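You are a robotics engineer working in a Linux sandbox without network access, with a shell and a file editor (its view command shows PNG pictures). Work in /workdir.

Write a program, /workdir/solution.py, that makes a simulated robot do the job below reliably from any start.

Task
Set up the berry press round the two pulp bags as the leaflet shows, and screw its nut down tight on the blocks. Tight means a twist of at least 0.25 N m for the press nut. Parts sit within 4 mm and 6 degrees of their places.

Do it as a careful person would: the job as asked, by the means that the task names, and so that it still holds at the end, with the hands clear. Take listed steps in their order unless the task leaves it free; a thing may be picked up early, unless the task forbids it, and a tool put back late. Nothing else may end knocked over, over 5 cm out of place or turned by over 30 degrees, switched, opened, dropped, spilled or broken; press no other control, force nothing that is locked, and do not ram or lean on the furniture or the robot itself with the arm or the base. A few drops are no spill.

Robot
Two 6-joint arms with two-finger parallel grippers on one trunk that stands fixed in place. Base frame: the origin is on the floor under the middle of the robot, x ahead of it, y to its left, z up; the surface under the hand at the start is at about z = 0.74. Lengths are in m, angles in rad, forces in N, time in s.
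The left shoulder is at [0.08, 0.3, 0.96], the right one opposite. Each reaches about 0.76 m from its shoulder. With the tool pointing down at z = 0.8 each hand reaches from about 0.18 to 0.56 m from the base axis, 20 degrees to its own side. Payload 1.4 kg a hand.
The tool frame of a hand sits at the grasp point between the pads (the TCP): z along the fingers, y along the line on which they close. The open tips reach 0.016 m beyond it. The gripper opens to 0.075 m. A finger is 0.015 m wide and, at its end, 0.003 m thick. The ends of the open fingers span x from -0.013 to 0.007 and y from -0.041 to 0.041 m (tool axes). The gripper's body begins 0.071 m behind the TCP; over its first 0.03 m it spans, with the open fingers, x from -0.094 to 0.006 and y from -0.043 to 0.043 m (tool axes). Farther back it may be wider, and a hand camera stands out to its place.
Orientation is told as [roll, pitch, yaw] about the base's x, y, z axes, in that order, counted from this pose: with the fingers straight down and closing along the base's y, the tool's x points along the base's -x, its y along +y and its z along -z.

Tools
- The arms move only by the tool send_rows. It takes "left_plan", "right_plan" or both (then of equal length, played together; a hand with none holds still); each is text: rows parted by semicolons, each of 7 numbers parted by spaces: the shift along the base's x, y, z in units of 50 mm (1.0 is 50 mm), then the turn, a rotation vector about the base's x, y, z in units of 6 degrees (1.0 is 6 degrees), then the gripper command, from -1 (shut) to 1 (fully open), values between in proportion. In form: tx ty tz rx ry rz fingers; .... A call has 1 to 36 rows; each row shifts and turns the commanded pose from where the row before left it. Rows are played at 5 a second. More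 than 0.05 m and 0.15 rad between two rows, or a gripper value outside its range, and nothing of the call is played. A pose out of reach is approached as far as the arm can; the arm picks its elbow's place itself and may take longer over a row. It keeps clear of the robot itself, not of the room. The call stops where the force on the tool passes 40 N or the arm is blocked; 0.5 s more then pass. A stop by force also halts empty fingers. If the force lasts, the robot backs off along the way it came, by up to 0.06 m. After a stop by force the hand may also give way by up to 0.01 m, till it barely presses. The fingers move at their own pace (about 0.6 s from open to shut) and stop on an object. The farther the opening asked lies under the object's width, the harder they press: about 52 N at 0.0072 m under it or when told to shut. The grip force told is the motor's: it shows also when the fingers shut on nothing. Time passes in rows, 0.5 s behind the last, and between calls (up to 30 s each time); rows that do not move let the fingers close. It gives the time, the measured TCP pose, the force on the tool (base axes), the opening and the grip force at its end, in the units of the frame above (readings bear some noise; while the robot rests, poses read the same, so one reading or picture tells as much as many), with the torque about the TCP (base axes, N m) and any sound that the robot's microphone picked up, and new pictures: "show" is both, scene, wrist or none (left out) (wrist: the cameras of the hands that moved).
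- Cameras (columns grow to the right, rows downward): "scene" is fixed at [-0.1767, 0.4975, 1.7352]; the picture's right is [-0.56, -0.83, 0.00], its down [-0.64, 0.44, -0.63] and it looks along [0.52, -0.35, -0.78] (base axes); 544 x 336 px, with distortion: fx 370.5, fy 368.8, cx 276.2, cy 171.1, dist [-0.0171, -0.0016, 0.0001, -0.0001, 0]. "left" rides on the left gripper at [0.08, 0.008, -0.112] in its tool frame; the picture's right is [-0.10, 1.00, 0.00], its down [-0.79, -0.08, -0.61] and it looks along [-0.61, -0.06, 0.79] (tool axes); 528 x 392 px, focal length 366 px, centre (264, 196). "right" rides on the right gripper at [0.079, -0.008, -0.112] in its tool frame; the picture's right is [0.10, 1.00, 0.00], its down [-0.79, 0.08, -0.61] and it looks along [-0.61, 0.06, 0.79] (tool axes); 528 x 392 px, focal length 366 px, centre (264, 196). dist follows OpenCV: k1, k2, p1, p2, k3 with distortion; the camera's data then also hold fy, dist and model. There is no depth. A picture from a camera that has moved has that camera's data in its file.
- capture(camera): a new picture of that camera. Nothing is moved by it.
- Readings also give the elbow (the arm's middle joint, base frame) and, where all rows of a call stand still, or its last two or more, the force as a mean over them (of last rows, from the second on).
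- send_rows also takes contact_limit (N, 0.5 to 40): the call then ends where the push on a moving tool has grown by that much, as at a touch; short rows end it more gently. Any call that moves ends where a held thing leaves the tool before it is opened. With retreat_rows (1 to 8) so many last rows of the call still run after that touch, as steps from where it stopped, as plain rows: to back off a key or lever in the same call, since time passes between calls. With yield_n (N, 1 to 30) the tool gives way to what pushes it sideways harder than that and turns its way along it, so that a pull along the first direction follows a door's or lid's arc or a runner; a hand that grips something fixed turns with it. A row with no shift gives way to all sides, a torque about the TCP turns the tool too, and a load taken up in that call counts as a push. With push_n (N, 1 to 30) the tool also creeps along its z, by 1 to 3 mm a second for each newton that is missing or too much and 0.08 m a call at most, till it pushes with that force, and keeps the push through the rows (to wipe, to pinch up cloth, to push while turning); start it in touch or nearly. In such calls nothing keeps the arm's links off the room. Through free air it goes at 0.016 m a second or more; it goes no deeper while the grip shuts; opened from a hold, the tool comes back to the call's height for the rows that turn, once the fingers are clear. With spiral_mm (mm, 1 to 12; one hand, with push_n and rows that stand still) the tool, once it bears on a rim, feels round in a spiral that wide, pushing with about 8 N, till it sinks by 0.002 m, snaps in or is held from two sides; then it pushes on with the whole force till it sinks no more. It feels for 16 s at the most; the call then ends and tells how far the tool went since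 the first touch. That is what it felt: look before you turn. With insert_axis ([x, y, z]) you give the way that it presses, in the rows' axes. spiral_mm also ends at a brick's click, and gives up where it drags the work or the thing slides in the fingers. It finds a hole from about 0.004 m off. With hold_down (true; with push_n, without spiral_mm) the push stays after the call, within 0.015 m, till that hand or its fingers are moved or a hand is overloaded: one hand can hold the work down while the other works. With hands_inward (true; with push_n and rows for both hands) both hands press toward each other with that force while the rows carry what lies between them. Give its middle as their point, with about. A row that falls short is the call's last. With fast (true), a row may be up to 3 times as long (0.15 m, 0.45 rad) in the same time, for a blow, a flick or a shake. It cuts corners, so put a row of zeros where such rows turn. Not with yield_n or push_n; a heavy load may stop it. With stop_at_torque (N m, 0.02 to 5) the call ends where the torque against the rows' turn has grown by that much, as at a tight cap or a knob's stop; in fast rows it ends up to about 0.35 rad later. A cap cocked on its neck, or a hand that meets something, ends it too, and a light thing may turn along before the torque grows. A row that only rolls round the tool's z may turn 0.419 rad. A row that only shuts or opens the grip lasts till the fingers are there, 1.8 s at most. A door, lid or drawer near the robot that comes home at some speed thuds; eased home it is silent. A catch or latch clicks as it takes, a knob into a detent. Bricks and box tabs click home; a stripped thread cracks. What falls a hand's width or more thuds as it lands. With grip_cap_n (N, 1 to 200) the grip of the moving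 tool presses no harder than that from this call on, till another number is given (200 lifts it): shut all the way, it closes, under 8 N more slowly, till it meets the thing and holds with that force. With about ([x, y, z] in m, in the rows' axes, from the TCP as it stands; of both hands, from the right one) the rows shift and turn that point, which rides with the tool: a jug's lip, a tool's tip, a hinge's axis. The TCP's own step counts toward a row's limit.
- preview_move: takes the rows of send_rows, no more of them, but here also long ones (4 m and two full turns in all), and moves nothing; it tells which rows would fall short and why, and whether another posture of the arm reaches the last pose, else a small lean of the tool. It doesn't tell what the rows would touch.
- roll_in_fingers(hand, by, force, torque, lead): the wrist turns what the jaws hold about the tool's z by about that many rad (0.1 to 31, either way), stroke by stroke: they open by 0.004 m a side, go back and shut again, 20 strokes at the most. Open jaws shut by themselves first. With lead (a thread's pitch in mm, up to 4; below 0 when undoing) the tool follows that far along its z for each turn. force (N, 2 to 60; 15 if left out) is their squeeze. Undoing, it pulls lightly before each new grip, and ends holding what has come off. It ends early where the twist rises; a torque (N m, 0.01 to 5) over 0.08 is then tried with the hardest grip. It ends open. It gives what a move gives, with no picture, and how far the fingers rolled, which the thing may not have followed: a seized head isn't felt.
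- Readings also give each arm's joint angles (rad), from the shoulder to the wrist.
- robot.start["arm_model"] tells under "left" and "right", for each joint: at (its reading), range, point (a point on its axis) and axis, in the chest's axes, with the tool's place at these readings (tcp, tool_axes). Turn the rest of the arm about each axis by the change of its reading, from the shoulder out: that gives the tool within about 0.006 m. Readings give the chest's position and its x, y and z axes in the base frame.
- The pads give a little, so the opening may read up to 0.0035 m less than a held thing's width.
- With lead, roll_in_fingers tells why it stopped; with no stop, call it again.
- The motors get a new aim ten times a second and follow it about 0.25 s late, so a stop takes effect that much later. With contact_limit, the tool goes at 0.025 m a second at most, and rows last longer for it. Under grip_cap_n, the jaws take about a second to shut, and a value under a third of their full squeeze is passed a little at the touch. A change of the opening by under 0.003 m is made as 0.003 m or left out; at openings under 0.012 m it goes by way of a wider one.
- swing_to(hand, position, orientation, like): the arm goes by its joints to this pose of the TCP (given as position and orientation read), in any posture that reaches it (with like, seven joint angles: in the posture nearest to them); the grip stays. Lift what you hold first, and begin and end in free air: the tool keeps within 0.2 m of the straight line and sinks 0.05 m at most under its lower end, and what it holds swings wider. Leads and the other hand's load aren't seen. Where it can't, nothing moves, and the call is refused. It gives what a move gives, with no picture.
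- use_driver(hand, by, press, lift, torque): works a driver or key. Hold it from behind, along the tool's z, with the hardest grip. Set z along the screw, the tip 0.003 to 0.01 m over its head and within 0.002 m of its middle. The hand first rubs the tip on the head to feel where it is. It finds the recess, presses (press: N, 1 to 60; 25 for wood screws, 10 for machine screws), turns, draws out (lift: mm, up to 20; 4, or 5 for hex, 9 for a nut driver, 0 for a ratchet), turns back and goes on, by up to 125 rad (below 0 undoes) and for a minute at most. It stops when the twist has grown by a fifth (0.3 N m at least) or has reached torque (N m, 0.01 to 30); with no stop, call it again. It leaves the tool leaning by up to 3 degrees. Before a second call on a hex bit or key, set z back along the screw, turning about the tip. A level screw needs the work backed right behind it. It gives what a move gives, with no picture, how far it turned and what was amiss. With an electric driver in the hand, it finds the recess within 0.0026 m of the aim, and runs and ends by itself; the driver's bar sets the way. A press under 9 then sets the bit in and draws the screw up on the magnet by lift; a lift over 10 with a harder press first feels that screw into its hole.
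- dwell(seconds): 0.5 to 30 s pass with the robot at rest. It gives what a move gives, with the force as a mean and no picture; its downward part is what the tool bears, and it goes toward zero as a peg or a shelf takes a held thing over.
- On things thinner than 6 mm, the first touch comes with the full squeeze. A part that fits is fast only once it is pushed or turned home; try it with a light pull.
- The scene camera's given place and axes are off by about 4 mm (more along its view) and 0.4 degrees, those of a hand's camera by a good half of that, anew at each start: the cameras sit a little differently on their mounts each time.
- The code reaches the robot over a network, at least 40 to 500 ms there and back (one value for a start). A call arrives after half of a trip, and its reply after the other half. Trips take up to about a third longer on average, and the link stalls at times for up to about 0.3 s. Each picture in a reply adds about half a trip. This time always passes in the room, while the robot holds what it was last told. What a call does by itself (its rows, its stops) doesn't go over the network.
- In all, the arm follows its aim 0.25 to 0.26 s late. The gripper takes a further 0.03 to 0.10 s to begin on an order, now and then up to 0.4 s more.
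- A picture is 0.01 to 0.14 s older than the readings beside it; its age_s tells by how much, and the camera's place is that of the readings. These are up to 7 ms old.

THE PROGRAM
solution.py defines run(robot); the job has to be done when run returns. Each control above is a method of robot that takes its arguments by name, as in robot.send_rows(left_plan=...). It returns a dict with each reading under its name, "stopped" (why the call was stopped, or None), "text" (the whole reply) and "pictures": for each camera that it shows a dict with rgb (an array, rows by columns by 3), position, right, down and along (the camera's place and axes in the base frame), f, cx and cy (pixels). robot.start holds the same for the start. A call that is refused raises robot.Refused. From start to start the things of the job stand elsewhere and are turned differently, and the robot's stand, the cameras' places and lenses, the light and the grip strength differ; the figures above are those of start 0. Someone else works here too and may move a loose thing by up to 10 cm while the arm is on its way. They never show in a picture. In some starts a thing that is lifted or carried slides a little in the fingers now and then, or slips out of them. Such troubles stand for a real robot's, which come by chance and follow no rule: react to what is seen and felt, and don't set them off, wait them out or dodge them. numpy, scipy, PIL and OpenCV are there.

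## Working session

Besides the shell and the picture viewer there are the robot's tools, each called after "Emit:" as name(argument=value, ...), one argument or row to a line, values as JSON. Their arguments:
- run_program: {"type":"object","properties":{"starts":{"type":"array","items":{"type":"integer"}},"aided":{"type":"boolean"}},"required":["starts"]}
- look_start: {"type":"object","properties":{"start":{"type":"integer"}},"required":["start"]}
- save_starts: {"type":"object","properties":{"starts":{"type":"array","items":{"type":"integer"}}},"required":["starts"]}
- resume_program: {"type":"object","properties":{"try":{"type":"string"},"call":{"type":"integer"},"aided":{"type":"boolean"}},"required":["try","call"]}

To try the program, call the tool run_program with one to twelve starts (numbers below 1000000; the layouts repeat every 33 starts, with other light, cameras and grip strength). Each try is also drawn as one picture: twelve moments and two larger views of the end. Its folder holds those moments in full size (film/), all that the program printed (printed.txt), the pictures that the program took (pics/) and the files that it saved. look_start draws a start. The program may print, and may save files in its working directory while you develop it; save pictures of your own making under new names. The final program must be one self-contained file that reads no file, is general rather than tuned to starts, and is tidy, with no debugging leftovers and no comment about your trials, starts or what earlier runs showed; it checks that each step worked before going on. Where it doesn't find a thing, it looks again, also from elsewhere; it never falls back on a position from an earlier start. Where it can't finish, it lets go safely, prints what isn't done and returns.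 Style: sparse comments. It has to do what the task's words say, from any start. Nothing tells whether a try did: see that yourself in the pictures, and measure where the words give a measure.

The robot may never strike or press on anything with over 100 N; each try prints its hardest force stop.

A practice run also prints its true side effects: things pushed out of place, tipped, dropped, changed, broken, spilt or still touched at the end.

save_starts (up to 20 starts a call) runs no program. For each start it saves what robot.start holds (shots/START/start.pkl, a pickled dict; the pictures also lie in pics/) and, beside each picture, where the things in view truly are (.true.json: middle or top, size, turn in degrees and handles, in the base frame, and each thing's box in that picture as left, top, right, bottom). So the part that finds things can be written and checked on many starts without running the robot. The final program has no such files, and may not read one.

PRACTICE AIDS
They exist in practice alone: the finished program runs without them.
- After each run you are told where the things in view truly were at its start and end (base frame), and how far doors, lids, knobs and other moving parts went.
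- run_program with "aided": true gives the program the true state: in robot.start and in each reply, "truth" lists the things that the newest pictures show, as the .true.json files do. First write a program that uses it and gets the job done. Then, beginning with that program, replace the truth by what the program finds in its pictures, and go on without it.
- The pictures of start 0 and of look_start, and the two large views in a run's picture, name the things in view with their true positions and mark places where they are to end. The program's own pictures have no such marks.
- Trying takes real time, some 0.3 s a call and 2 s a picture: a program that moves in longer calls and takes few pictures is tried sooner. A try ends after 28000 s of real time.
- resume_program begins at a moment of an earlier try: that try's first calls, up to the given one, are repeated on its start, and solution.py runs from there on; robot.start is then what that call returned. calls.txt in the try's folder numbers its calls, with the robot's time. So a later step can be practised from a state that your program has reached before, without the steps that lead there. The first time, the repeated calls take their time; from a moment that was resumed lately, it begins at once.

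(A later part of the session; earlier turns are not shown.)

```bash
cd /workdir && sed -n 1,330p src/p92_job.py
```

```text
# ---------------------------------------------------------------- the job

# postures of the left arm, high over the table, from which the two cameras between them see all of it
TOUR = np.array([[0.2, -0.08, 1.71, 1.36, 1.75, 0.61], [-0.17, 0.09, 1.49, 1.37, 0.98, 1.44],
                 [-0.14, -0.21, 1.59, 1.32, 1.48, 1.72], [-0.46, 0.39, 0.99, 1.32, 1.54, 1.77],
                 [-0.42, 0.23, 1.27, 1.36, 1.72, 0.57], [-0.47, -0.11, 1.82, 1.31, 1.31, -1.43]])
PARTS = dict(leaflet=1, bag=2, half=2, holder=1, board=2, block=2, nut=1, staple=2)
GRIP_FORCE = dict(bag=42, half=45, staple=25, board=30, block=30, nut=40)
FIRST_LIMIT = dict(bag=0.65, half=0.6, staple=0.75, board=0.7, block=0.6, nut=0.8)
FRESH_GRIP = spread(1, (1.5, 1, 1.5))
SLIDE = spread((2, 0.3, 2), (0.5, 3, 0.5))
# how a load may have slid: a factor on SLIDE, a swing about the pads in degrees, and the better fit that this asks for
SLIDES = [(0.02, 0, 0), (1, 0, 0.04), (16, 0, 0.1)] + [(9, swing, 0.16) for swing in (-100, -75, -50, -25, 25, 50, 75, 100)]
LET_GO = spread((2, 2, 1.2), (1.2, 1.2, 3))
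JOSTLED = spread((0.7, 0.7, 0.1), (0.1, 0.1, 0.7))
TOUCH, TIGHTENING_FORCE = 24, 14.5


class Job:
    def __init__(self, robot):
        self.driver = Driver(robot)
        self.arms = self.driver.arms
        self.scene = Scene(self.arms)
        self.planner = Planner(self.scene)
        self.hints = {kind: [] for kind in PARTS}
        self.close_ups, self.fumbles, self.cranking, self.tight = [], 0, None, False

    def other(self, arm):
        return self.arms[arm is self.arms[0]]

    # ------------------------------------------------------------ moving

    def follow(self, arm, corners, pace, look=False, origin=None, **options):
        reply = self.driver.play({arm: self.driver.paced(arm, corners, pace, origin)}, 3, look=look, **options)
        if arm.load and arm.opening < 0.003:
            self.lose(arm.load, f"slipped from the {arm.side} hand")
        if reply["halted"]:
            raise Setback(f"the {arm.side} arm was stopped")
        return reply["shots"]

    def travel(self, arm, goal, look=False):
        for attempt in range(3):
            corners = self.planner.route(arm, goal)
            if corners is not None:
                return self.follow(arm, corners, 0.022 if arm.load else 0.03, look)
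            if attempt < 2:
                self.get_clear(arm)
            if attempt == 0 and np.abs(goal - arm.own(TOUR[0])).max() > 0.1:
                self.park(self.other(arm))
        raise Setback(f"the {arm.side} arm has no clear way")

    def park(self, arm):
        if np.abs(arm.q - arm.own(TOUR[0])).max() > 0.1:
            self.travel(arm, arm.own(TOUR[0]))

    def slide(self, arm, T, pace=0.01, look=False, **options):
        """Moves the hand in a straight line to its true pose T."""
        q = arm.reach(between(arm.hand(), T, 5))[1:]
        if arm.slack(q).min() < -0.06:
            raise Setback(f"the {arm.side} arm can't reach")
        return self.follow(arm, q, pace, look, **options)

    def rise(self, arm, height=LIFT[2], look=False):
        return self.follow(arm, [arm.raised(arm.q, h) for h in np.linspace(0, height, 5)[1:]], 0.01, look)

    def get_clear(self, arm):
        self.follow(arm, self.planner.way_out(arm), 0.004, free=False)

    def settle(self, arm, T, within=0.0015):
        for tries in range(4):
            error = gap(arm.hand(), T)
            if tries > 1 and norm(error[:3]) > 0.007:
                raise Setback(f"the {arm.side} hand is blocked")
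            if tries == 3 or norm(error[:3]) + 0.04 * norm(error[3:]) < within:
                break
            self.slide(arm, T, 0.005)

    # ------------------------------------------------------------ looking

    def see(self, shots):
        """Takes pictures into the estimate, and returns each thing's fit."""
        fits = [self.scene.observe(shot) for shot in shots]
        return {t: pooled([f[t] for f in fits]) for t in self.scene.things}

    def mind(self, arm, shots):
        """Follows the load. That it has slid in the fingers is believed only if it makes for a clearly better fit."""
        scene, thing, tries = self.scene, arm.load, []
        before, about = scene.state(), carried(thing.T[:3, 3])
        for doubt, swing, handicap in SLIDES:
            if swing and (tries[0][1].count < 40 or better(*tries[:3])[0] > 0.4):
                break
            scene.restore(before)
            scene.loosen(thing, doubt * about @ SLIDE @ about.T)
            thing.T = pose(turn(Y, swing * DEG)) @ thing.T
            fit = self.see(shots)[thing]
            tries.append((fit.edges * min(fit.colour / 0.5, 1) - handicap * max(70 / (fit.count + 1), 1), fit, scene.state()))
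            if not swing and (fit.count < 15 or fit.good and fit.edges > (0.5 if doubt >= 1 else 0.72)):
                break
        _, fit, state = better(*tries)
        scene.restore(state)
        if not fit.good and fit.count >= 40:
            raise Setback(f"the {thing.kind} has shifted in the {arm.side} hand")

    def lose(self, thing, why):
        self.forget(thing)
        raise Setback(f"the {thing.kind} {why}")

    def forget(self, thing):
        self.hints[thing.kind] = [thing.where()]
        if thing.holder:
            thing.holder.load = None
        self.scene.things.remove(thing)
        if thing.kind == "holder":
            self.scene.things = [t for t in self.scene.things if t.kind != "staple" or norm(t.middle() - thing.middle()) > 0.05]

    def watch(self, arm, thing, busy=None):
        q = self.planner.watching(arm, thing, busy)
        arm.asked = 0
        return [] if q is None else self.travel(arm, q, True)

    def tour(self, jitter):
        shots = []
        for arm in self.arms:
            arm.asked = 0
            if self.scene.table is not None:
                self.park(arm)
        for q in TOUR + jitter * self.planner.rng.uniform(-1, 1, TOUR.shape) * (0.1, 0, 0, 0.1, 0.25, 0.25):
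            paths = {arm: self.driver.paced(arm, [arm.own(q)], 0.035) for arm in self.arms}
            shots += self.driver.play(paths, 3, look=True)["shots"]
        return shots

    def missing(self):
        return [kind for kind, count in PARTS.items() for _ in range(count - len(self.scene.of(kind)))]

    def survey(self):
        """Looks the table over, drops the things that are no longer where they were, and finds all that is missing."""
        scene, shots, self.close_ups = self.scene, [], []
        for attempt in range(3):
            fresh, first = self.tour(attempt > 0), scene.table is None
            shots = fresh + shots[:12]
            if first:
                find_press(scene, shots)
                if not scene.things:
                    continue
            else:
                for thing in scene.things[1:]:
                    scene.loosen(thing, JOSTLED)
                fits = [scene.observe(shot) for shot in fresh]
                enclosed = scene.of("bag") * (not free_sides(scene, "half"))
                for thing in scene.things[1:]:
                    doubt = sum(int(f[thing].bad) - int(f[thing].good) for f in fits)
                    if doubt > 0 and thing in scene.things and thing not in enclosed:
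                        self.forget(thing)
            hull = Hull(scene, shots)
            scene.table = hull.table() if first else scene.table
            found = [self.find(shots, hull, kind, not first) for kind in self.missing()]
            if first:
                recalibrate(scene, shots)
            elif any(found):
                self.see(shots + self.close_ups)
            count_staves(scene, shots)
            if not self.missing() or attempt and not any(kind in PLACES for kind in self.missing()):
                return
        raise Setback("not found: " + ", ".join(self.missing() if scene.things else ["press"]))

    def find(self, shots, hull, kind, closely):
        """Adds a thing of this kind to the scene if there is one more of them."""
        scene, hints = self.scene, list(self.hints[kind])
        if kind == "staple":
            hints += [holder.T @ pose(p=(x * MM, 0, 4 * MM)) for holder in scene.of("holder") for x in SEATS]
        if kind in PLACES and self.hints[kind]:
            hints += [place_of(scene, kind, side) for side in free_sides(scene, kind)]
        loaded = kind == "holder" and not scene.of("staple")
        best = guess_lying(scene, shots, hull, "loaded_holder" if loaded else kind, hints)
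        if closely and kind in PLACES and best[0] < SURE + 0.05:
            lumps = Hull(scene, shots, step=0.008, count=(110, 188, 27)).lumps(kind, scene.table)
            for point in itertools.islice(lumps, 3):
                close_ups = self.look_at(point)
                best = better(best, guess_lying(scene, close_ups, hull, kind, hints))
                if best[0] < SURE + 0.1:
                    best = better(best, guess_tumbled(scene, shots, close_ups, kind, point))
                if best[0] > SURE:
                    break
        if best[1] is not None:
            hull.clear(SHAPES[kind], best[1])
            return scene.add(kind, *best[1:])

    def look_at(self, point):
        shots = []
        for arm in self.arms:
            for q in self.planner.lookouts(arm, point):
                shots += self.travel(arm, q, True)
            self.park(arm)
        self.see(shots)
        self.close_ups += shots
        return shots

    # ------------------------------------------------------------ handling

    def approach(self, arm, thing, target, above=LIFT):
        """Brings the hand over a tool pose that goes with a thing, and makes sure that nothing there has been moved."""
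        self.park(self.other(arm))
        self.scene.loosen(thing, spread((3, 3, 0), (0, 0, 2)))
        fits = self.see(self.travel(arm, arm.reach(shifted(target(), above)), True))
        if not fits[thing].good and not fits[thing].bad:
            fits[thing] = self.see(self.watch(self.other(arm), thing, arm.reach(target())))[thing]
        for near, fit in fits.items():
            loose = near.kind in GRIPS and not near.side and norm(near.middle() - thing.middle()) < 0.15
            if not fit.good if near is thing else loose and fit.gone:
                self.lose(near, "is not where it was")
        self.settle(arm, shifted(target(), above), 0.003)

    def pick(self, arm, thing, grip, width, above=LIFT):
        target = lambda: thing.T @ grip
        costs = self.planner.hold_costs(arm, thing, target()[None], width[None], [above])
        arm.asked = min(width + PICK_GAPS[costs.argmin()], WIDEST)
        self.approach(arm, thing, target, above)
        shots = self.slide(arm, target(), 0.007, True, contact_limit=TOUCH)
        if norm(gap(arm.hand(), target())[:3]) > 0.008:
            raise Setback(f"the {arm.side} hand can't get down to the {thing.kind}")
        if self.see(shots)[thing].gone:
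            self.lose(thing, "is not where it was")
        self.settle(arm, target(), 0.002)
        self.driver.jaws(arm, 0, 6, grip_cap_n=GRIP_FORCE[thing.kind])
        if abs(arm.opening - width) > 0.008 or arm.opening < 0.003:
            self.driver.jaws(arm, width + PICK_GAPS[-1], 4)
            self.lose(thing, "was not gripped")
        along_pads = gap(pose(), inv(target()) @ arm.hand()) * (1, 0, 1, 0, 1, 0)
        held = inv(grip @ nudged(pose(), along_pads))
        arm.load, self.fumbles, about = thing, 0, carried(held[:3, 3])
        self.scene.put(thing, held, about @ FRESH_GRIP @ about.T, arm)
        self.mind(arm, self.rise(arm, look=True))

    def suits(self, arm, site):
        """Whether the hand can bring its load to a site, as that sits in the fingers now."""
        q = arm.reach(site.where() @ inv(arm.load.T))[None]
        return arm.slack(q)[0] > -0.03 and self.planner.clearance(arm, q, arm.opening, [arm.load])[0] > self.planner.margin / 2

    def put(self, arm, sites):
        """Sets the load down at the first of the sites, or at another if that suits the grip better."""
        thing, helper, watched = arm.load, self.other(arm), []
        target = lambda shift=0: shifted(site.where(), shift) @ inv(thing.T)
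        both = lambda shots: shots + [self.driver.capture(helper) for _ in watched]
        for _ in range(3):
            site = self.planner.landing(arm, sites) or sites[0]
            self.mind(arm, self.travel(arm, arm.reach(target(site.entry[0])), True))
            if self.suits(arm, site):
                watched = self.watch(helper, thing, arm.reach(target(site.entry[-1])))
                if watched:
                    self.mind(arm, [self.driver.capture(arm)] + watched)
            if self.suits(arm, site):
                self.mind(arm, both(self.slide(arm, target(site.entry[-1]), look=True)))
            if self.suits(arm, site):
                break
        else:
            raise Setback(f"the {thing.kind} can't be put down with this grip")
        for allowed in (0.004, 0.006, 0.008):
            self.settle(arm, target(site.entry[-1]))
            self.mind(arm, both(self.slide(arm, target(), 0.005, True, free=False)))
            error, height = gap(site.where(), thing.where()), gap(site.rest(), thing.where())[2]
            if (error[2] < allowed or thing.kind == "staple" and height < 0.016) and norm(error[3:]) < 7 * DEG:
                break
            self.mind(arm, both(self.slide(arm, target(site.entry[-1]), look=True)))
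        else:
            raise Setback(f"the {thing.kind} doesn't go down")
        if norm(error[:2]) > 0.0015 and thing.kind != "staple":
            self.settle(arm, target())
        self.let_go(arm, nudged(site.rest(), gap(site.where(), thing.where()) * (1, 1, 0, 0, 0, 1)))
        for neighbour in self.scene.things:
            if neighbour.side:
                self.scene.loosen(neighbour, JOSTLED)
        fit = self.see(both(self.rise(arm, look=True)))[thing]
        if not fit.good or site.side and (fit.edges < 0.5 or misfit(self.scene, thing, site.side) > 0.6):
            self.scene.loosen(thing, LET_GO)
            if not any([self.see(self.watch(a, thing))[thing].good for a in (arm, helper)]) and not fit.good:
                self.lose(thing, "is not where it was put")

    def let_go(self, arm, T):
        thing, arm.load = arm.load, None
        self.scene.put(thing, T, LET_GO)
        self.follow(arm, [arm.q], 0.01, free=False)
        self.driver.jaws(arm, arm.opening + RELEASE_GAP + 0.001, 3)

    def put_aside(self, arm):
        """Sets the load down out of the way: squarely if that can be done, else by feel."""
        thing, planner = arm.load, self.planner
        self.get_clear(arm)
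        self.fumbles += 1
        if self.fumbles < 3:
            site = planner.landing(arm, stands_of(self.scene, thing.kind)) or planner.landing(arm, planner.spots(thing))
            if site:
                return self.put(arm, [site])
        plan = planner.unloading(arm, thing, [(0, inv(thing.T), arm.opening)])[1]
        if plan:
            self.travel(arm, arm.reach(shifted(plan[-1] @ inv(thing.T), LIFT)))
        if not planner.may_drop(thing):
            raise Setback(f"there is nowhere to put the {thing.kind} down")
        self.feel_down(arm)

    def feel_down(self, arm):
        drop = apply(arm.load.where(), arm.load.shape.verts)[:, 2].min() - TABLE
        self.driver.play({arm: self.driver.paced(arm, [arm.raised(arm.q, -drop)], 0.005)}, free=False, contact_limit=12)
        self.let_go(arm, arm.load.where())
        self.rise(arm)

    def set_upright(self, thing):
        """Takes a thing that has tumbled and lets it go low over the table, so that it tips back onto its foot."""
        plan = self.planner.righting(thing)
        if plan:
            arm, grip, width, T = plan
            self.pick(arm, thing, grip, width, (thing.T @ grip)[:3, :3] @ BACK_OFF)
            self.mind(arm, self.travel(arm, arm.reach(shifted(T @ inv(thing.T), LIFT)), True))
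            self.slide(arm, T @ inv(thing.T), 0.007, free=False)
            self.let_go(arm, thing.where())
            self.slide(arm, arm.hand() @ pose(p=BACK_OFF), 0.005, free=False)
            self.rise(arm)
        return bool(plan)

    def shove(self, thing):
        """Pushes or draws a thing that can't be gripped where it lies to a better place."""
        plan = self.planner.shove(thing)
        if plan:
            arm, tool, shift, on_top, outcome = plan
            touch, arm.asked = inv(thing.T) @ tool, 0
            self.approach(arm, thing, lambda: thing.T @ touch)
            self.slide(arm, shifted(thing.T @ touch, 0.004 * UP * on_top), 0.007, free=False)
            q = arm.reach(shifted(thing.T @ touch, np.linspace(0, 1, 9)[:, None] * shift))
            q += arm.give(q, TIP, DRAG_FORCE[thing.kind] * on_top)
```

```bash
cd /workdir && sed -n 330,800p src/p92_job.py
```

```text
            q += arm.give(q, TIP, DRAG_FORCE[thing.kind] * on_top)
            self.follow(arm, q[:1], 0.005, free=False)
            self.follow(arm, q, 0.004, free=False, origin=q[0], contact_limit=TOUCH)
            self.slide(arm, shifted(arm.hand(), -0.006 * unit(shift) * (not on_top) + 0.01 * UP), free=False)
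            self.rise(arm)
            thing.T = outcome
        return bool(plan)

    def review(self, kind):
        """Notes which parts of a kind sit in their places. A near miss passes once it has been tried again,
        and a part that others cover is seen too poorly to be judged closely."""
        covered = any(t.side for later in list(PLACES)[list(PLACES).index(kind) + 1:] for t in self.scene.of(later))
        for thing in self.scene.of(kind):
            side = min((1, -1)[:PARTS[kind]], key=lambda side: misfit(self.scene, thing, side))
            limit = 2.0 if covered else 1.0 if thing.side else min(FIRST_LIMIT[kind] + 0.15 * max(thing.tries - 1, 0), 1.0)
            thing.side = side if misfit(self.scene, thing, side) < limit else None

    def install(self, kind):
        """Makes one move toward filling the places of a kind of part."""
        scene, sides = self.scene, free_sides(self.scene, kind)
        if kind in RESTAGED and 1 in sides:
            for thing in scene.of(kind):
                thing.side = None
        things = [t for t in scene.of(kind) if not t.side]
        astray = [(t, side) for t in things for side in sides if t.tries and misfit(scene, t, side) < 4]
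        if astray:
            things, sides = [astray[0][0]], [astray[0][1]]
        sites = [s for side in sides[:2 if kind in HALF_ROUND else 1] for s in sites_of(scene, kind, side)]
        for self.planner.margin in MARGINS:
            move = self.planner.choose(things, sites, stands_of(scene, kind))
            if move:
                break
        if move:
            arm, thing, grip, site = move
            self.pick(arm, thing, GRIPS[kind].T[grip], GRIPS[kind].width[grip])
            self.put(arm, [site] + [s for s in sites if s.side == site.side])
            thing.tries += site.side is not None
        elif astray and misfit(scene, *astray[0]) < 1:
            things[0].side = sides[0]
        else:
            self.ready(things)
        self.review(kind)

    def ready(self, things):
        """Makes one of some things fit to be gripped, and looks for it again."""
        for self.planner.margin, thing in itertools.product(MARGINS, things):
            lying = apply(thing.T, thing.shape.verts)[:, 2].min() < TABLE + 0.0025
            means = [self.shove] * bool(lying) + [self.set_upright]
            if any(move(thing) for move in means[::-1 if upset(thing.kind, thing.T[2, :3]) > 10 * DEG else 1]):
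                self.forget(thing)
                return self.survey()
        raise Setback(f"no way to move a {things[0].kind} was found")

    # ------------------------------------------------------------ the nut

    def play(self, nut):
        """How far the nut still is above the blocks."""
        return nut.T[2, 3] - max(block.T[2, 3] for block in self.scene.of("block")) - BLOCK_HEIGHT * MM

    def stroke(self, nut, hard):
        """Pushes a handle round with the shut fingertips. Returns whether the nut held against the push."""
        plan = self.planner.stroke(nut, hard, self.cranking)
        if plan is None:
            raise Setback("the nut's handles can't be reached")
        arm, R, start, touch, end = plan
        self.cranking, centre, radius = arm, nut.T[:3, 3], CRANK[0]
        tool = lambda a, ahead=0: pose(R, apply(flat(*centre, a), CRANK - ahead * Y) - R @ TIP)
        tip = lambda near: near + wrap(azimuth(apply(arm.hand(), TIP) - centre) - near)
        self.park(self.other(arm))
        arm.asked = 0
        self.travel(arm, arm.reach(shifted(tool(start), CRANK_LIFT)))
        free = max(end, touch - max(self.play(nut) - 1.2 * MM, 0) / PITCH * 2 * math.pi)
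        self.slide(arm, tool(start))
        self.follow(arm, arm.reach(tool(np.linspace(start, free, 16))), 0.008, free=False)
        now, ahead, held = tip(free), 0.009, False
        while free > end and not held and (now > end or ahead > 0.009) and now > end - 30 * DEG:
            reply = self.driver.play({arm: arm.reach(tool(now, ahead))[None]}, 3, free=False)
            before, now = now, tip(now)
            force = np.dot(reply.get(arm.side + "_mean force", reply[arm.side + "_contact_force"]), turn(UP, now) @ Y)
            stalled = (before - now) * radius < 0.005
            held = reply["halted"] or stalled and (not hard or ahead > 0.055 or ahead > 0.03 and force > TIGHTENING_FORCE)
            ahead = ahead + 0.004 if stalled else max(ahead - 0.004, 0.009)
        turned = max(touch - now, 0)
        nut.T = shifted(nut.T @ flat(0, 0, 0, -turned), -turned / (2 * math.pi) * PITCH * UP)
        self.scene.loosen(nut, spread((0.2, 0.2, 0.5), (0.2, 0.2, 8)))
        self.slide(arm, tool(now + 10 * DEG), free=False)
        if not self.see(self.rise(arm, CRANK_LIFT[2], True))[nut].good:
            self.lose(nut, "is not seen on the spindle")
        return held

    def screw_down(self):
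        nut = self.scene.of("nut")[0]
        if self.stroke(nut, False) and self.stroke(nut, True):
            if self.play(nut) > 0.002:
                raise Setback("the nut sticks before it reaches the blocks")
            self.tight = True

    # ------------------------------------------------------------ the whole

    def recover(self):
        """Puts down what is held, lifts the hands clear and takes a fresh look."""
        for arm in self.arms:
            arm.bias = np.zeros(6)
            if arm.load:
                self.put_aside(arm)
            for _ in range(4):
                if self.scene.table is not None and arm.hand()[2, 3] < TABLE + 0.12:
                    self.get_clear(arm)
        self.survey()

    def work(self):
        setbacks, unsure = [], True
        for _ in range(90):
            try:
                if unsure:
                    self.recover()
                    for kind in PLACES:
                        self.review(kind)
                unsure, kinds = False, [kind for kind in PLACES if free_sides(self.scene, kind)]
                if kinds:
                    self.install(kinds[0])
                elif not self.tight:
                    self.screw_down()
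                else:
                    return
            except (Setback, ValueError) as setback:
                print(f"Setback: {setback}.")
                setbacks, unsure = setbacks + [str(setback)], True
                for arm in self.arms:
                    self.planner.shunned[arm].append(arm.hand())
                if len(setbacks) > 20 or setbacks[-3:] == setbacks[-1:] * 3 and setbacks[-1].startswith("no"):
                    return

    def withdraw(self):
        for arm in self.arms:
            try:
                if arm.load:
                    self.feel_down(arm)
                if self.scene.things:
                    self.park(arm)
            except (Setback, ValueError) as setback:
                print(f"Setback: {setback}.")

    def report(self):
        left = {kind: len(free_sides(self.scene, kind)) for kind in PLACES}
        undone = [f"{kind} not in place ({count} of {PARTS[kind]})" for kind, count in left.items() if count]
        undone += ["nut not tight"] * (not self.tight)
        print("Not done: " + "; ".join(undone) + "." if undone else "The press is set up and its nut is tight.")


def run(robot):
    job = Job(robot)
    job.work()
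    job.withdraw()
    job.report()
```

```bash
cd /workdir && sed -n 276,294p src/p90_plan.py; cat src/p5_arm.py; cat dev/t24.py dev/t25.py dev/exp.py dev/dbg.py dev/off.py
```

```text
        arms = self.scene.arms
        picks = {(arm, t): self.grip_cost(arm, t) for arm in arms for t in things}
        puts = {(arm, s): self.grip_cost(arm, things[0], s) for arm in arms for s in sites}
        moves = [(picks[arm, t] + puts[arm, s], arm, t, s) for arm in arms for t in things for s in sites]
        cost, arm, thing, site = min(moves, key=lambda move: move[0].min())
        best = cost.min(), (arm, thing, int(cost.argmin()), site)
        onward = {arm: np.min([puts[arm, s] for s in sites], 0) + GRIPS[thing.kind].cost for arm in arms}
        if best[0] > min(c.min() for c in onward.values()) + 3:
            for t in things:
                for spots in (stands, self.spots(t)):
                    stop = self.stopover(t, spots, {a: picks[a, t] for a in arms}, onward)
                    best = cheaper(best, stop)
                    if np.isfinite(stop[0]):
                        break
        return best[1] if np.isfinite(best[0]) else None

    def stopover(self, thing, spots, inward, onward):
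        """The cheapest spot where a grip that can take the thing now gives way to one that can put it in its place."""
        grips, poses, stages = GRIPS[thing.kind], np.array([s.where() for s in spots]), []


# ---------------------------------------------------------------- the arms

BASE, OFFSET, GAIN, SAG, TOOL, MOUNT, DRIFT = (slice(i, i + 6) for i in range(0, 42, 6))
CALIBRATION_SPREAD = np.r_[[3 * MM] * 3, [0.008] * 3, [0.012] * 6, [0.008] * 6, [0.02] * 6, [3 * MM] * 3, [0.04] * 3,
                           [2.5 * MM] * 3, [0.005] * 3, 0.001, 0.0015, 0.0015, 0.003, 0.003, 0.003]
LEAST_BEND = 0.27
STIFFNESS = np.array([330, 250, 250, 16.5, 16.5, 10])
WEIGHT = dict(bag=2.8, half=1.4, staple=0.4, board=0.5, block=0.4, nut=2.0)


class Arm:
    """Kinematics of one arm, as it reads itself and as it truly stands (by the calibration found so far)."""

    def __init__(self, start, side):
        model, joints = start["arm_model"][side], [0, 1, 3, 4, 5, 6]
        self.side, self.sign = side, 1 if side == "left" else -1
        self.limits, self.home = np.array(model["range"])[joints], np.array(model["at"])[joints]
        p, roll = np.array(model["point"])[joints], np.array(model["axis"][6])
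        wrist = p[5] + roll * ((p[4] - p[5]) @ roll)
        self.foot = np.r_[p[0, :2], p[1, 2]] + start["chest position"]
        self.lengths = norm(p[1, :2] - p[0, :2]), norm(p[2] - p[1]), norm(p[3] - p[2]), norm(wrist - p[3])
        self.straight = self.home[2] - math.acos(unit(p[2] - p[1]) @ unit(p[3] - p[2]))
        self.wrist = np.array(model["tool_axes"]) @ (wrist - model["tcp"])
        self.limits[2, 0], self.limits[4] = self.straight + LEAST_BEND, (0.25, math.pi - 0.25)
        self.calibration = np.zeros(42)
        self.update(start)
        self.camera = inv(self.read) @ camera_pose(start["pictures"][side])
        self.command, self.bias, self.adrift, self.asked = self.q.copy(), np.zeros(6), 0.0, self.opening
        self.load = self.view = None

    def own(self, q):
        """This arm's version of a posture given for the left arm."""
        return np.array(q) if self.sign > 0 else np.multiply(q, (-1, 1, 1, 1, -1, -1)) + (0, 0, 0, 0, math.pi, 0)

    def update(self, reply):
        R = Rotation.from_euler("xyz", reply[self.side + "_orientation"]).as_matrix() @ DOWN
        self.read = pose(R, reply[self.side + "_position"])
        self.q, self.opening = self.inverse(self.read), reply[self.side + "_opening"]

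    def forward(self, q):
        """Poses of the upper arm, forearm, wrist and tool."""
        q1, q2, q3, q4, q5, q6 = np.moveaxis(q, -1, 0)
        yaw = turn(UP, q1)
        upper, fore, wrist = (yaw @ turn(Y, a) for a in (q2, q2 + q3 - self.straight, q2 + q3 + q4 - math.pi))
        tool = wrist @ turn(X, math.pi / 2 - q5) @ turn(UP, -q6) @ DOWN
        steps = np.array([yaw[..., 0], upper[..., 2], fore[..., 2], -wrist[..., 2]])
        p = self.foot + np.cumsum((steps.T * self.lengths).T, 0)
        return np.array([pose(upper, p[0]), pose(fore, p[1]), pose(wrist, p[3]), pose(tool, p[3] - tool @ self.wrist)])

    def inverse(self, T, least_bend=0.0):
        out, upper, fore, drop = self.lengths
        w = apply(T, self.wrist) - self.foot
        q1 = np.arctan2(w[..., 1], w[..., 0])
        M = turn(UP, -q1) @ T[..., :3, :3] @ DOWN
        pitch = np.arctan2(M[..., 0, 2], M[..., 2, 2])
        r, z = norm(w[..., :2]) - out + drop * np.sin(pitch), w[..., 2] + drop * np.cos(pitch)
        bend = np.arccos(np.clip((r * r + z * z - upper ** 2 - fore ** 2) / (2 * upper * fore), -1, math.cos(least_bend)))
        q2, q3 = np.arctan2(r, z) - np.arctan2(fore * np.sin(bend), upper + fore * np.cos(bend)), bend + self.straight
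        return np.stack([q1, q2, q3, pitch + math.pi - q2 - q3, np.arccos(np.clip(-M[..., 1, 2], -1, 1)),
                         -np.arctan2(M[..., 1, 0], M[..., 1, 1])], -1)

    def misreading(self, q, c):
        upper, fore, wrist, tool = self.forward(q)
        weight = apply(tool, np.array([-0.044, 0, -0.08]))
        axes = (upper, 1), (fore, 1), (wrist, 1), (wrist, 0)
        lever = [np.cross(F[..., :3, k], weight - F[..., :3, 3])[..., 2] for F, k in axes]
        lever = np.stack([0 * lever[0]] + lever + [0.1 * tool[..., 2, 1]], -1)
        return c[..., OFFSET] + c[..., DRIFT] + c[..., GAIN] * (q - self.home) + c[..., SAG] * lever

    def ends(self, c):
        return nudged(pose(p=self.foot), c[..., BASE]) @ pose(p=-self.foot), nudged(pose(), c[..., TOOL])

    def links(self, q, c=None):
        c = self.calibration if c is None else c
        base, tool = self.ends(c)
        links = base @ self.forward(q + self.misreading(q, c))
        links[3] = links[3] @ tool
        return links

    def hand(self, q=None):
        return self.links(self.q if q is None else q)[3]

    def eye(self, q, c=None):
        c = self.calibration if c is None else c
        return self.links(q, c)[3] @ nudged(self.camera, c[..., MOUNT])

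    def reach(self, T):
        """The joint readings at which the hand truly has pose T."""
        base, tool = self.ends(self.calibration)
        q = self.inverse(inv(base) @ T @ inv(tool), 0.1)
        return q - self.misreading(q - self.misreading(q, self.calibration), self.calibration)

    def give(self, q, point, force):
        """How far the joints give way to a downward force at a point of the tool."""
        height = apply(self.forward(q[..., None, :] + np.vstack([np.zeros(6), np.eye(6) * 1e-5]))[3], point)[..., 2]
        return force * (height[..., :1] - height[..., 1:]) * 1e5 / STIFFNESS

    def sag(self, q):
        return self.give(q, apply(self.load.T, self.load.shape.centre), WEIGHT[self.load.kind]) if self.load else 0.0

    def slack(self, q):
        return np.minimum(q - self.limits[:, 0], self.limits[:, 1] - q).min(-1)

    def limited(self, q, slack=0.04):
        return np.clip(q, self.limits[:, 0] + slack, self.limits[:, 1] - slack)

    def raised(self, q, rise, pull=0.0, least_bend=LEAST_BEND + 0.04):
        """The posture with the hand that much higher and nearer to the shoulder, as far as the joints allow."""
        shift = rise * UP - pull * np.array([math.cos(q[0]), math.sin(q[0]), 0])
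        return self.limited(self.inverse(shifted(self.forward(q)[3], shift), least_bend))

    def bodies(self, q, opening):
        upper, fore, wrist, tool = self.links(q)
        finger = np.multiply.outer(opening / 2, Y)
        parts = [("finger_a", tool @ pose(p=finger)), ("finger_b", tool @ pose(p=-finger)), ("palm", tool),
                 (self.side + "_camera", tool), ("wrist", wrist), ("link", fore), ("link", upper)]
        return [(SHAPES[name], T) for name, T in parts]
exec(open('/workdir/dev/off.py').read())
j=offline('037_start167',118); sc,pl=j.scene,j.planner; G=GRIPS['staple']
t=max(sc.of('staple'),key=lambda t:t.middle()[1]); print(desc(t), len(G.T))
sites=sites_of(sc,'staple',1); tl=np.array([tilt(g) for g in G.T])
for arm in j.arms:
    print(arm.side)
    pk=pl.grip_cost(arm,t); print(' pick holder',{int(a):round(float(pk[tl==a].min()),1) for a in np.unique(tl) if np.isfinite(pk[tl==a].min())})
    st=stands_of(sc,'staple')[0]
    pk=pl.grip_cost(arm,t,None,st.rest()); print(' pick near',{int(a):round(float(pk[tl==a].min()),1) for a in np.unique(tl) if np.isfinite(pk[tl==a].min())})
    for s in sites[::2]:
        c=pl.grip_cost(arm,t,s)-s.cost; print('  h%d lean %.0f'%((s.where()[2,3]-s.rest()[2,3])*1e3, math.asin(s.where()[0,2])/DEG),{int(a):round(float(c[tl==a].min()),1) for a in np.unique(tl) if np.isfinite(c[tl==a].min())})
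exec(open('/workdir/dev/off.py').read())
j=offline('037_start167',118); sc,pl=j.scene,j.planner; G=GRIPS['staple']
t=max(sc.of('staple'),key=lambda t:t.middle()[1])
P=place_of(sc,'staple',1); tl=np.array([tilt(g) for g in G.T]); mouth=pose(p=0.02*UP)
for arm in j.arms:
  for want in (48,):
    T=P@G.T; ok=(tl==want)&(T[:,0,2]>0)&(T[:,2,0]<0)
    g=np.flatnonzero(ok)[G.cost[ok].argmin()]; print(arm.side,want,G.T[g][:3,3]*1e3)
    for h in (11,16,19):
      for yaw in (-7,0,7):
        rows=[]
        for side in (-22,-16,-11,0,11,16,22):
          row=''
          for fore in (-16,-12,-8,-4,0,4,8,12,16):
            off=mouth@pose(turn(UP,yaw*DEG)@turn(Y,side*DEG)@turn(X,fore*DEG))@inv(mouth)@pose(p=h*MM*UP); W=P@off; along=W[:3,2]
            Q=arm.reach(np.array([shifted(W@G.T[g],along*d*MM) for d in (0,(28-h)/2,28-h,40-h)]))
            if arm.slack(Q).min()<0.04: row+='  r'; continue
            c=pl.clearance(arm,Q,np.full(4,0.042),[t],0.02).min()*1e3; row+='%3d'%c
          rows.append(row)
        print(' h%d yaw%2d'%(h,yaw),' |'.join(rows))
exec(open('/workdir/dev/dbg.py').read())
def once(robot, run, call, kind, n=1):
    run='/workdir/runs/'+run; robot.start=pickle.load(open(run+'/start.pkl','rb')); pickle.dump(dict(robot.start),open('start.pkl','wb'))
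    j=Dbg(robot); j.load(run+'/st/%03d.pkl'%call)
    try:
        for _ in range(n): j.install(kind)
    except Setback as e: print('Setback',e)
    j.save(); j.logf.close()
    print(''.join(re.sub(r' +',' ',l)[:150] for l in open('log.txt') if re.search('TEXT|PICK|RESULT|PUT',l)))
    return j
import re
def lift(robot, run, call, kind, near, want, side='right', k=0):
    run='/workdir/runs/'+run; robot.start=pickle.load(open(run+'/start.pkl','rb')); pickle.dump(dict(robot.start),open('start.pkl','wb'))
    j=Dbg(robot); j.load(run+'/st/%03d.pkl'%call); arm=j.arms[side=='right']
    t=min(j.scene.of(kind),key=lambda t:norm(t.middle()[:2]-near)); G=GRIPS[kind]
    c=j.planner.grip_cost(arm,t)+[abs(tilt(g)-want) for g in G.T]; g=np.argsort(c)[k]
    try:
        j.pick(arm,t,G.T[g],G.width[g]); print('held'); j.travel(arm,arm.raised(arm.q,0,-0.04))
    except Setback as e: print('Setback',e)
    robot.dwell(seconds=2); j.logf.close()
    print(''.join(re.sub(r' +',' ',l)[:110]+'\n' for l in open('log.txt') if re.search('TEXT|PICK|RESULT|PUT',l)))
    arm.load=None; j.rise(arm,0.1) if 0 else robot.send_rows(right_plan='0 0 0.8 0 0 0 1;0 0 0.8 0 0 0 1;0 0 0.8 0 0 0 1')
exec(open('/workdir/dev/lib.py').read())
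import traceback, os
class Tap:
    def __init__(s, r): s.r = r; s.start = r.start; s.Refused = r.Refused; s.n = 0; s.truth = {}; s.last = r.start; s.rec = []
    def __getattr__(s, k):
        def f(**kw):
            o = getattr(s.r, k)(**kw); s.n += 1
            if 'left_position' in o: s.last = o
            s.truth = o.get('truth') or s.truth
            return o
        return f
def tilt(G): return round(math.acos(np.clip(-G[2,2],-1,1))/DEG)
def f6(g): return '[%.1f %.1f %.1f|%.1f %.1f %.1f]' % (*(g[:3]*1e3), *(g[3:]/DEG))
def desc(t): T = t.where(); return '%s(%d,%d,%d y%d l%d)' % (t.kind, *np.round(t.middle() * 1e3), yaw_of(T) / DEG, lean_of(T) / DEG)
_trial = trial; LOG = [print]
def trial(scene, shots, kind, T, cov=STANDING):
    r = _trial(scene, shots, kind, T, cov); LOG[0]('    trial', kind, np.round(apply(r[1], SHAPES[kind].centre) * 1e3), 'y%d l%d %.2f' % (yaw_of(r[1]) / DEG, lean_of(r[1]) / DEG, r[0])); return r
_gt = guess_tumbled; JOB = [None]
def packed(shots): return [(sh.arm.side, {a.side: v for a, v in sh.stance.items()}, dict(rgb=sh.view.rgb, f=sh.view.f, cx=sh.view.cx, cy=sh.view.cy)) for sh in shots]
def guess_tumbled(scene, shots, close_ups, kind, point):
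    j = JOB[0]; j.save(); pickle.dump((packed(shots), packed(close_ups), kind, point), open('st/tumbled%03d.pkl' % j.tap.n, 'wb'))
    r = _gt(scene, shots, close_ups, kind, point); j.log('TEXT TUMBLED', kind, point, len(close_ups), '%.2f' % r[0]); return r
class Dbg(Job):
    def __init__(s, robot):
        s.tap = Tap(robot); super().__init__(s.tap); s.t0 = time.time(); s.logf = open('log.txt', 'w'); os.makedirs('ov', exist_ok=True); os.makedirs('st', exist_ok=True)
        s.mot = []; send = s.driver.send; LOG[0] = s.log; JOB[0] = s
        def logged(commands, look=False, **o):
            pre = {a: (a.q.copy(), a.command.copy(), a.bias.copy()) for a in commands}; r = send(commands, look, **o)
            for a, c in commands.items(): s.mot.append(dict(n=s.tap.n, side=a.side, pre=pre[a], cmd=c, q=a.q.copy(), load=a.load and a.load.kind, com=a.load and apply(a.load.T, a.load.shape.centre), F=r.get(a.side + '_mean force', r[a.side + '_contact_force']), M=r[a.side + '_wrist_torque']))
            extra = [l for l in r['text'].split('\n') if 'sound' in l or 'microphone' in l or 'stopped' in l or 'reach' in l or 'left the' in l or 'heard' in l]
            if extra: s.log('  TEXT', extra)
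            return r
        s.driver.send = logged
    def log(s, *a): print('c%d %ds' % (s.tap.n, time.time()-s.t0), *a, file=s.logf, flush=True)
    def see(s, shots):
        before = {t: t.T for t in s.scene.things}
        fits = super().see(shots)
        for sh in shots[:2]:
            cv2.imwrite('ov/%03d_%s.jpg' % (s.tap.n, sh.arm.side), picture(s.scene, sh, 1)[..., ::-1], [1, 92]); cv2.imwrite('ov/%03d_%s_raw.jpg' % (s.tap.n, sh.arm.side), sh.view.rgb[..., ::-1], [1, 97])
        t = getattr(s, 'focus', None)
        if t in fits: s.log('  see', ''.join(sh.arm.side[0] for sh in shots), t.kind, 'n%d e%.2f c%.2f' % (fits[t].count, fits[t].edges, fits[t].colour), f6(gap(before[t], t.T)),
              ' '.join('BAD:%s' % x.kind for x, f in fits.items() if f.bad))
        return fits
    def follow(s, arm, corners, pace, look=False, **o):
        D = getattr(s, 'drops', [])
        if arm.load and arm.load.kind in D and pace > 0.02 and s.tap.n > getattr(s, 'after', 0):
            D.remove(arm.load.kind); path = s.driver.paced(arm, corners, pace); path = path[:s.rand.integers(5, 12)]
            for _ in range(40):
                q = arm.inverse(nudged(arm.forward(path[-1])[3], np.r_[0, 0, 0.03, s.rand.normal(0, 0.55, 3)]))
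                if arm.slack(q) > 0.05 and s.planner.clearance(arm, np.linspace(path[-1], q, 8)[1:], arm.opening + 0.02, (), 0.015, s.planner.other_arm(arm), arm.load).min() > 0.012:
                    path = np.vstack([path, s.driver.paced(arm, [q], 0.03, path[-1])]); break
            s.driver.play({arm: path}, 1, free=False); s.log('TEXT DROP', desc(arm.load)); print('drop', desc(arm.load))
            s.driver.jaws(arm, arm.opening + 0.02, 4); s.driver.jaws(arm, 0, 5)
            if arm.opening < 0.003: s.lose(arm.load, 'slipped')
        r = super().follow(arm, corners, pace, look, **o)
        s.log('  move', arm.side[0], len(corners), f6(gap(arm.hand(np.array(corners[-1])), arm.hand())), 'F', np.round(s.tap.last[arm.side + '_contact_force']), 'op %.1f' % (arm.opening*1e3))
        return r
    def tour(s, jitter):
        shots = super().tour(jitter)
        pickle.dump([(sh.arm.side, {a.side: v for a, v in sh.stance.items()}, dict(rgb=sh.view.rgb, f=sh.view.f, cx=sh.view.cx, cy=sh.view.cy)) for sh in shots], open('st/tour%03d.pkl' % s.tap.n, 'wb')); s.save()
        return shots
    def survey(s):
        s.log('SURVEY'); s.focus = None
        try: super().survey()
        finally: s.log('FOUND', s.scene.table is not None and s.scene.table.ravel(), ' '.join(map(desc, s.scene.things)))
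    def recover(s):
        s.log('RECOVER', getattr(s, 'why', '')); super().recover()
    def guard(s, f, *a):
        s.save()
        try: return f(*a)
        except Setback as e: s.why = str(e); raise
        except ValueError as e: s.why = str(e); s.log('TEXT', traceback.format_exc()); raise
    def install(s, kind): return s.guard(super().install, kind)
    def screw_down(s): return s.guard(super().screw_down)
    def forget(s, thing): s.log('FORGET', desc(thing)); super().forget(thing)
    def pick(s, arm, thing, G, width, *a):
        s.focus = thing
        s.log('PICK', desc(thing), arm.side, 'grip', np.round(G[:3, 3]*1e3), 'tilt', tilt(G), 'width %.1f' % (width*1e3))
        return super().pick(arm, thing, G, width, *a)
    def put(s, arm, sites):
        thing = s.focus = arm.load; site = sites[0]; s.log('PUT', thing.kind, site.side, site.where()[:3, 3], 'cost %.1f' % site.cost)
        super().put(arm, sites)
        R = min((x.rest() for x in sites), key=lambda R: norm(gap(R, thing.T)))
        s.log('RESULT', thing.kind, f6(gap(R, thing.T)), 'misfit %.2f' % misfit(s.scene, thing, site.side) if site.side else 'stop')
    def shove(s, thing):
        s.focus = thing; s.log('SHOVE', desc(thing)); r = super().shove(thing); s.log('SHOVED', r, desc(thing)); return r
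    def set_upright(s, thing):
        s.focus = thing; s.log('SHOVE-UPRIGHT', desc(thing)); r = super().set_upright(thing); s.log('SHOVED', r, desc(thing)); return r
    def stroke(s, nut, hard):
        s.focus = nut; k = len(s.mot); r = super().stroke(nut, hard)
        s.log('STROKE', s.cranking.side[0], 'hard' * hard, r, 'play %.2f' % (s.play(nut) * 1e3), desc(nut), 'F', [int(norm(np.array(m['F']))) for m in s.mot[k:] if len(m['cmd']) == 4]); return r
    def let_go(s, arm, T):
        s.log('  let go', f6(gap(T, arm.load.where()))); return super().let_go(arm, T)
    def save(s):
        pickle.dump(s.mot, open('mot.pkl', 'wb')); d = s.driver
        pickle.dump(dict(call=s.tap.n, arms=[{k: v for k, v in a.__dict__.items() if k not in ('load','view')} for a in s.arms], P=s.scene.P, table=s.scene.table, tone=[d.tone[a] for a in s.arms], hints=s.hints,
                         things=[(t.kind, t.T, t.slot, t.side, t.tries) for t in s.scene.things]), open('st/%03d.pkl' % s.tap.n, 'wb'))
    def load(s, path, live=True):
        o = pickle.load(open(path, 'rb'))
        for a, v, t in zip(s.arms, o['arms'], o['tone']): a.__dict__.update(v); s.driver.tone[a] = t
        s.tap.n = o['call']
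        for a in s.arms:
            if live: s.driver.capture(a)
        s.scene.P, s.scene.table, s.hints = o['P'], o['table'], o.get('hints', s.hints); s.scene.things = []
        for k, T, slot, side, *tries in o['things']:
            t = Thing(k, T, slot); t.side = side; t.tries = (tries or [0])[0]; s.scene.things.append(t)
        s.scene.posture = {a: a.q for a in s.arms}
        if live and len(s.scene.things) >= 14:
            rec = s.recover
            def once(): s.recover = rec
            s.recover = once
def go(robot, start=None, state=None, drops=0, kinds=None, after=0, screw=True):
    if state: robot.start = pickle.load(open('/workdir/shots/%d/start.pkl' % start, 'rb')) if isinstance(start, int) else pickle.load(open(start, 'rb'))
    pickle.dump({k: v for k, v in robot.start.items()}, open('start.pkl', 'wb'))
    j = Dbg(robot)
    try:
        if state: j.load(state)
        j.rand = np.random.default_rng(int(robot.start['pictures']['left']['rgb'].sum())); j.after = after; j.tight = not screw
        j.drops = list(j.rand.choice(kinds or list(PLACES), drops, replace=False))
        j.work(); j.withdraw(); j.report()
        print('misfits', ' '.join('%s %.2f' % (t.kind[:3], misfit(j.scene, t, t.side)) for t in j.scene.things if t.side), '| real %ds' % (time.time() - j.t0))
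    except Exception as e:
        j.log(traceback.format_exc()); print('CRASH', traceback.format_exc()[-500:])
    j.save()
    return j
exec(open('/workdir/dev/dbg.py').read())
def offline(run, call):
    run=glob.glob('/workdir/runs/'+run+'*')[0]
    class R: pass
    r=R(); r.start=pickle.load(open(run+'/start.pkl','rb')); r.Refused=Exception
    os.makedirs('/tmp/off',exist_ok=True); os.chdir('/tmp/off')
    j=Dbg(r); j.load(run+'/st/%03d.pkl'%call,False); j.run=run; j.mot=pickle.load(open(run+'/mot.pkl','rb')); os.chdir('/workdir')
    for a in j.arms: j.driver.shot(a,r.start['pictures'][a.side])
    return j
def lows(j,arm,q,op):
    for (sh,T),n in zip(arm.bodies(q,op),'fa fb palm cam wrist fore upper'.split()):
        P=apply(T,sh.probes); near=min((sh2.distance(apply(inv(S),P),0.05).min(),k) for k,(sh2,S) in enumerate(j.planner.obstacles()))
        print(n,'low %.1f'%((P[:,2].min()-TABLE)*1e3),'near %.1f'%(near[0]*1e3),(j.scene.things+[None])[near[1]] and j.scene.things[near[1]].kind,end=' | ')
    print()
def stance(j,n):
    for m in j.mot:
        if m['n']<=n: j.arms[m['side']=='right'].q=m['q']
def shot_at(j,n,side,op=None):
    stance(j,n); arm=j.arms[side=='right']
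    if op is not None: arm.opening=op
    pic=dict(pickle.load(open(j.run+'/start.pkl','rb'))['pictures'][side]); pic['rgb']=cv2.imread(j.run+'/ov/%03d_%s_raw.jpg'%(n,side))[...,::-1].copy()
    j.driver.shot(arm,pic); j.driver.shot(arm,pic)
    return j.driver.shot(arm,pic)
def zoom(j,sh,t,z,size=440):
    u,v=sh.view.project(apply(inv(sh.arm.eye(sh.stance[sh.arm][0])),t.middle()))
    return cv2.getRectSubPix(picture(j.scene,sh,z),(size,size),(u*z,v*z))
```

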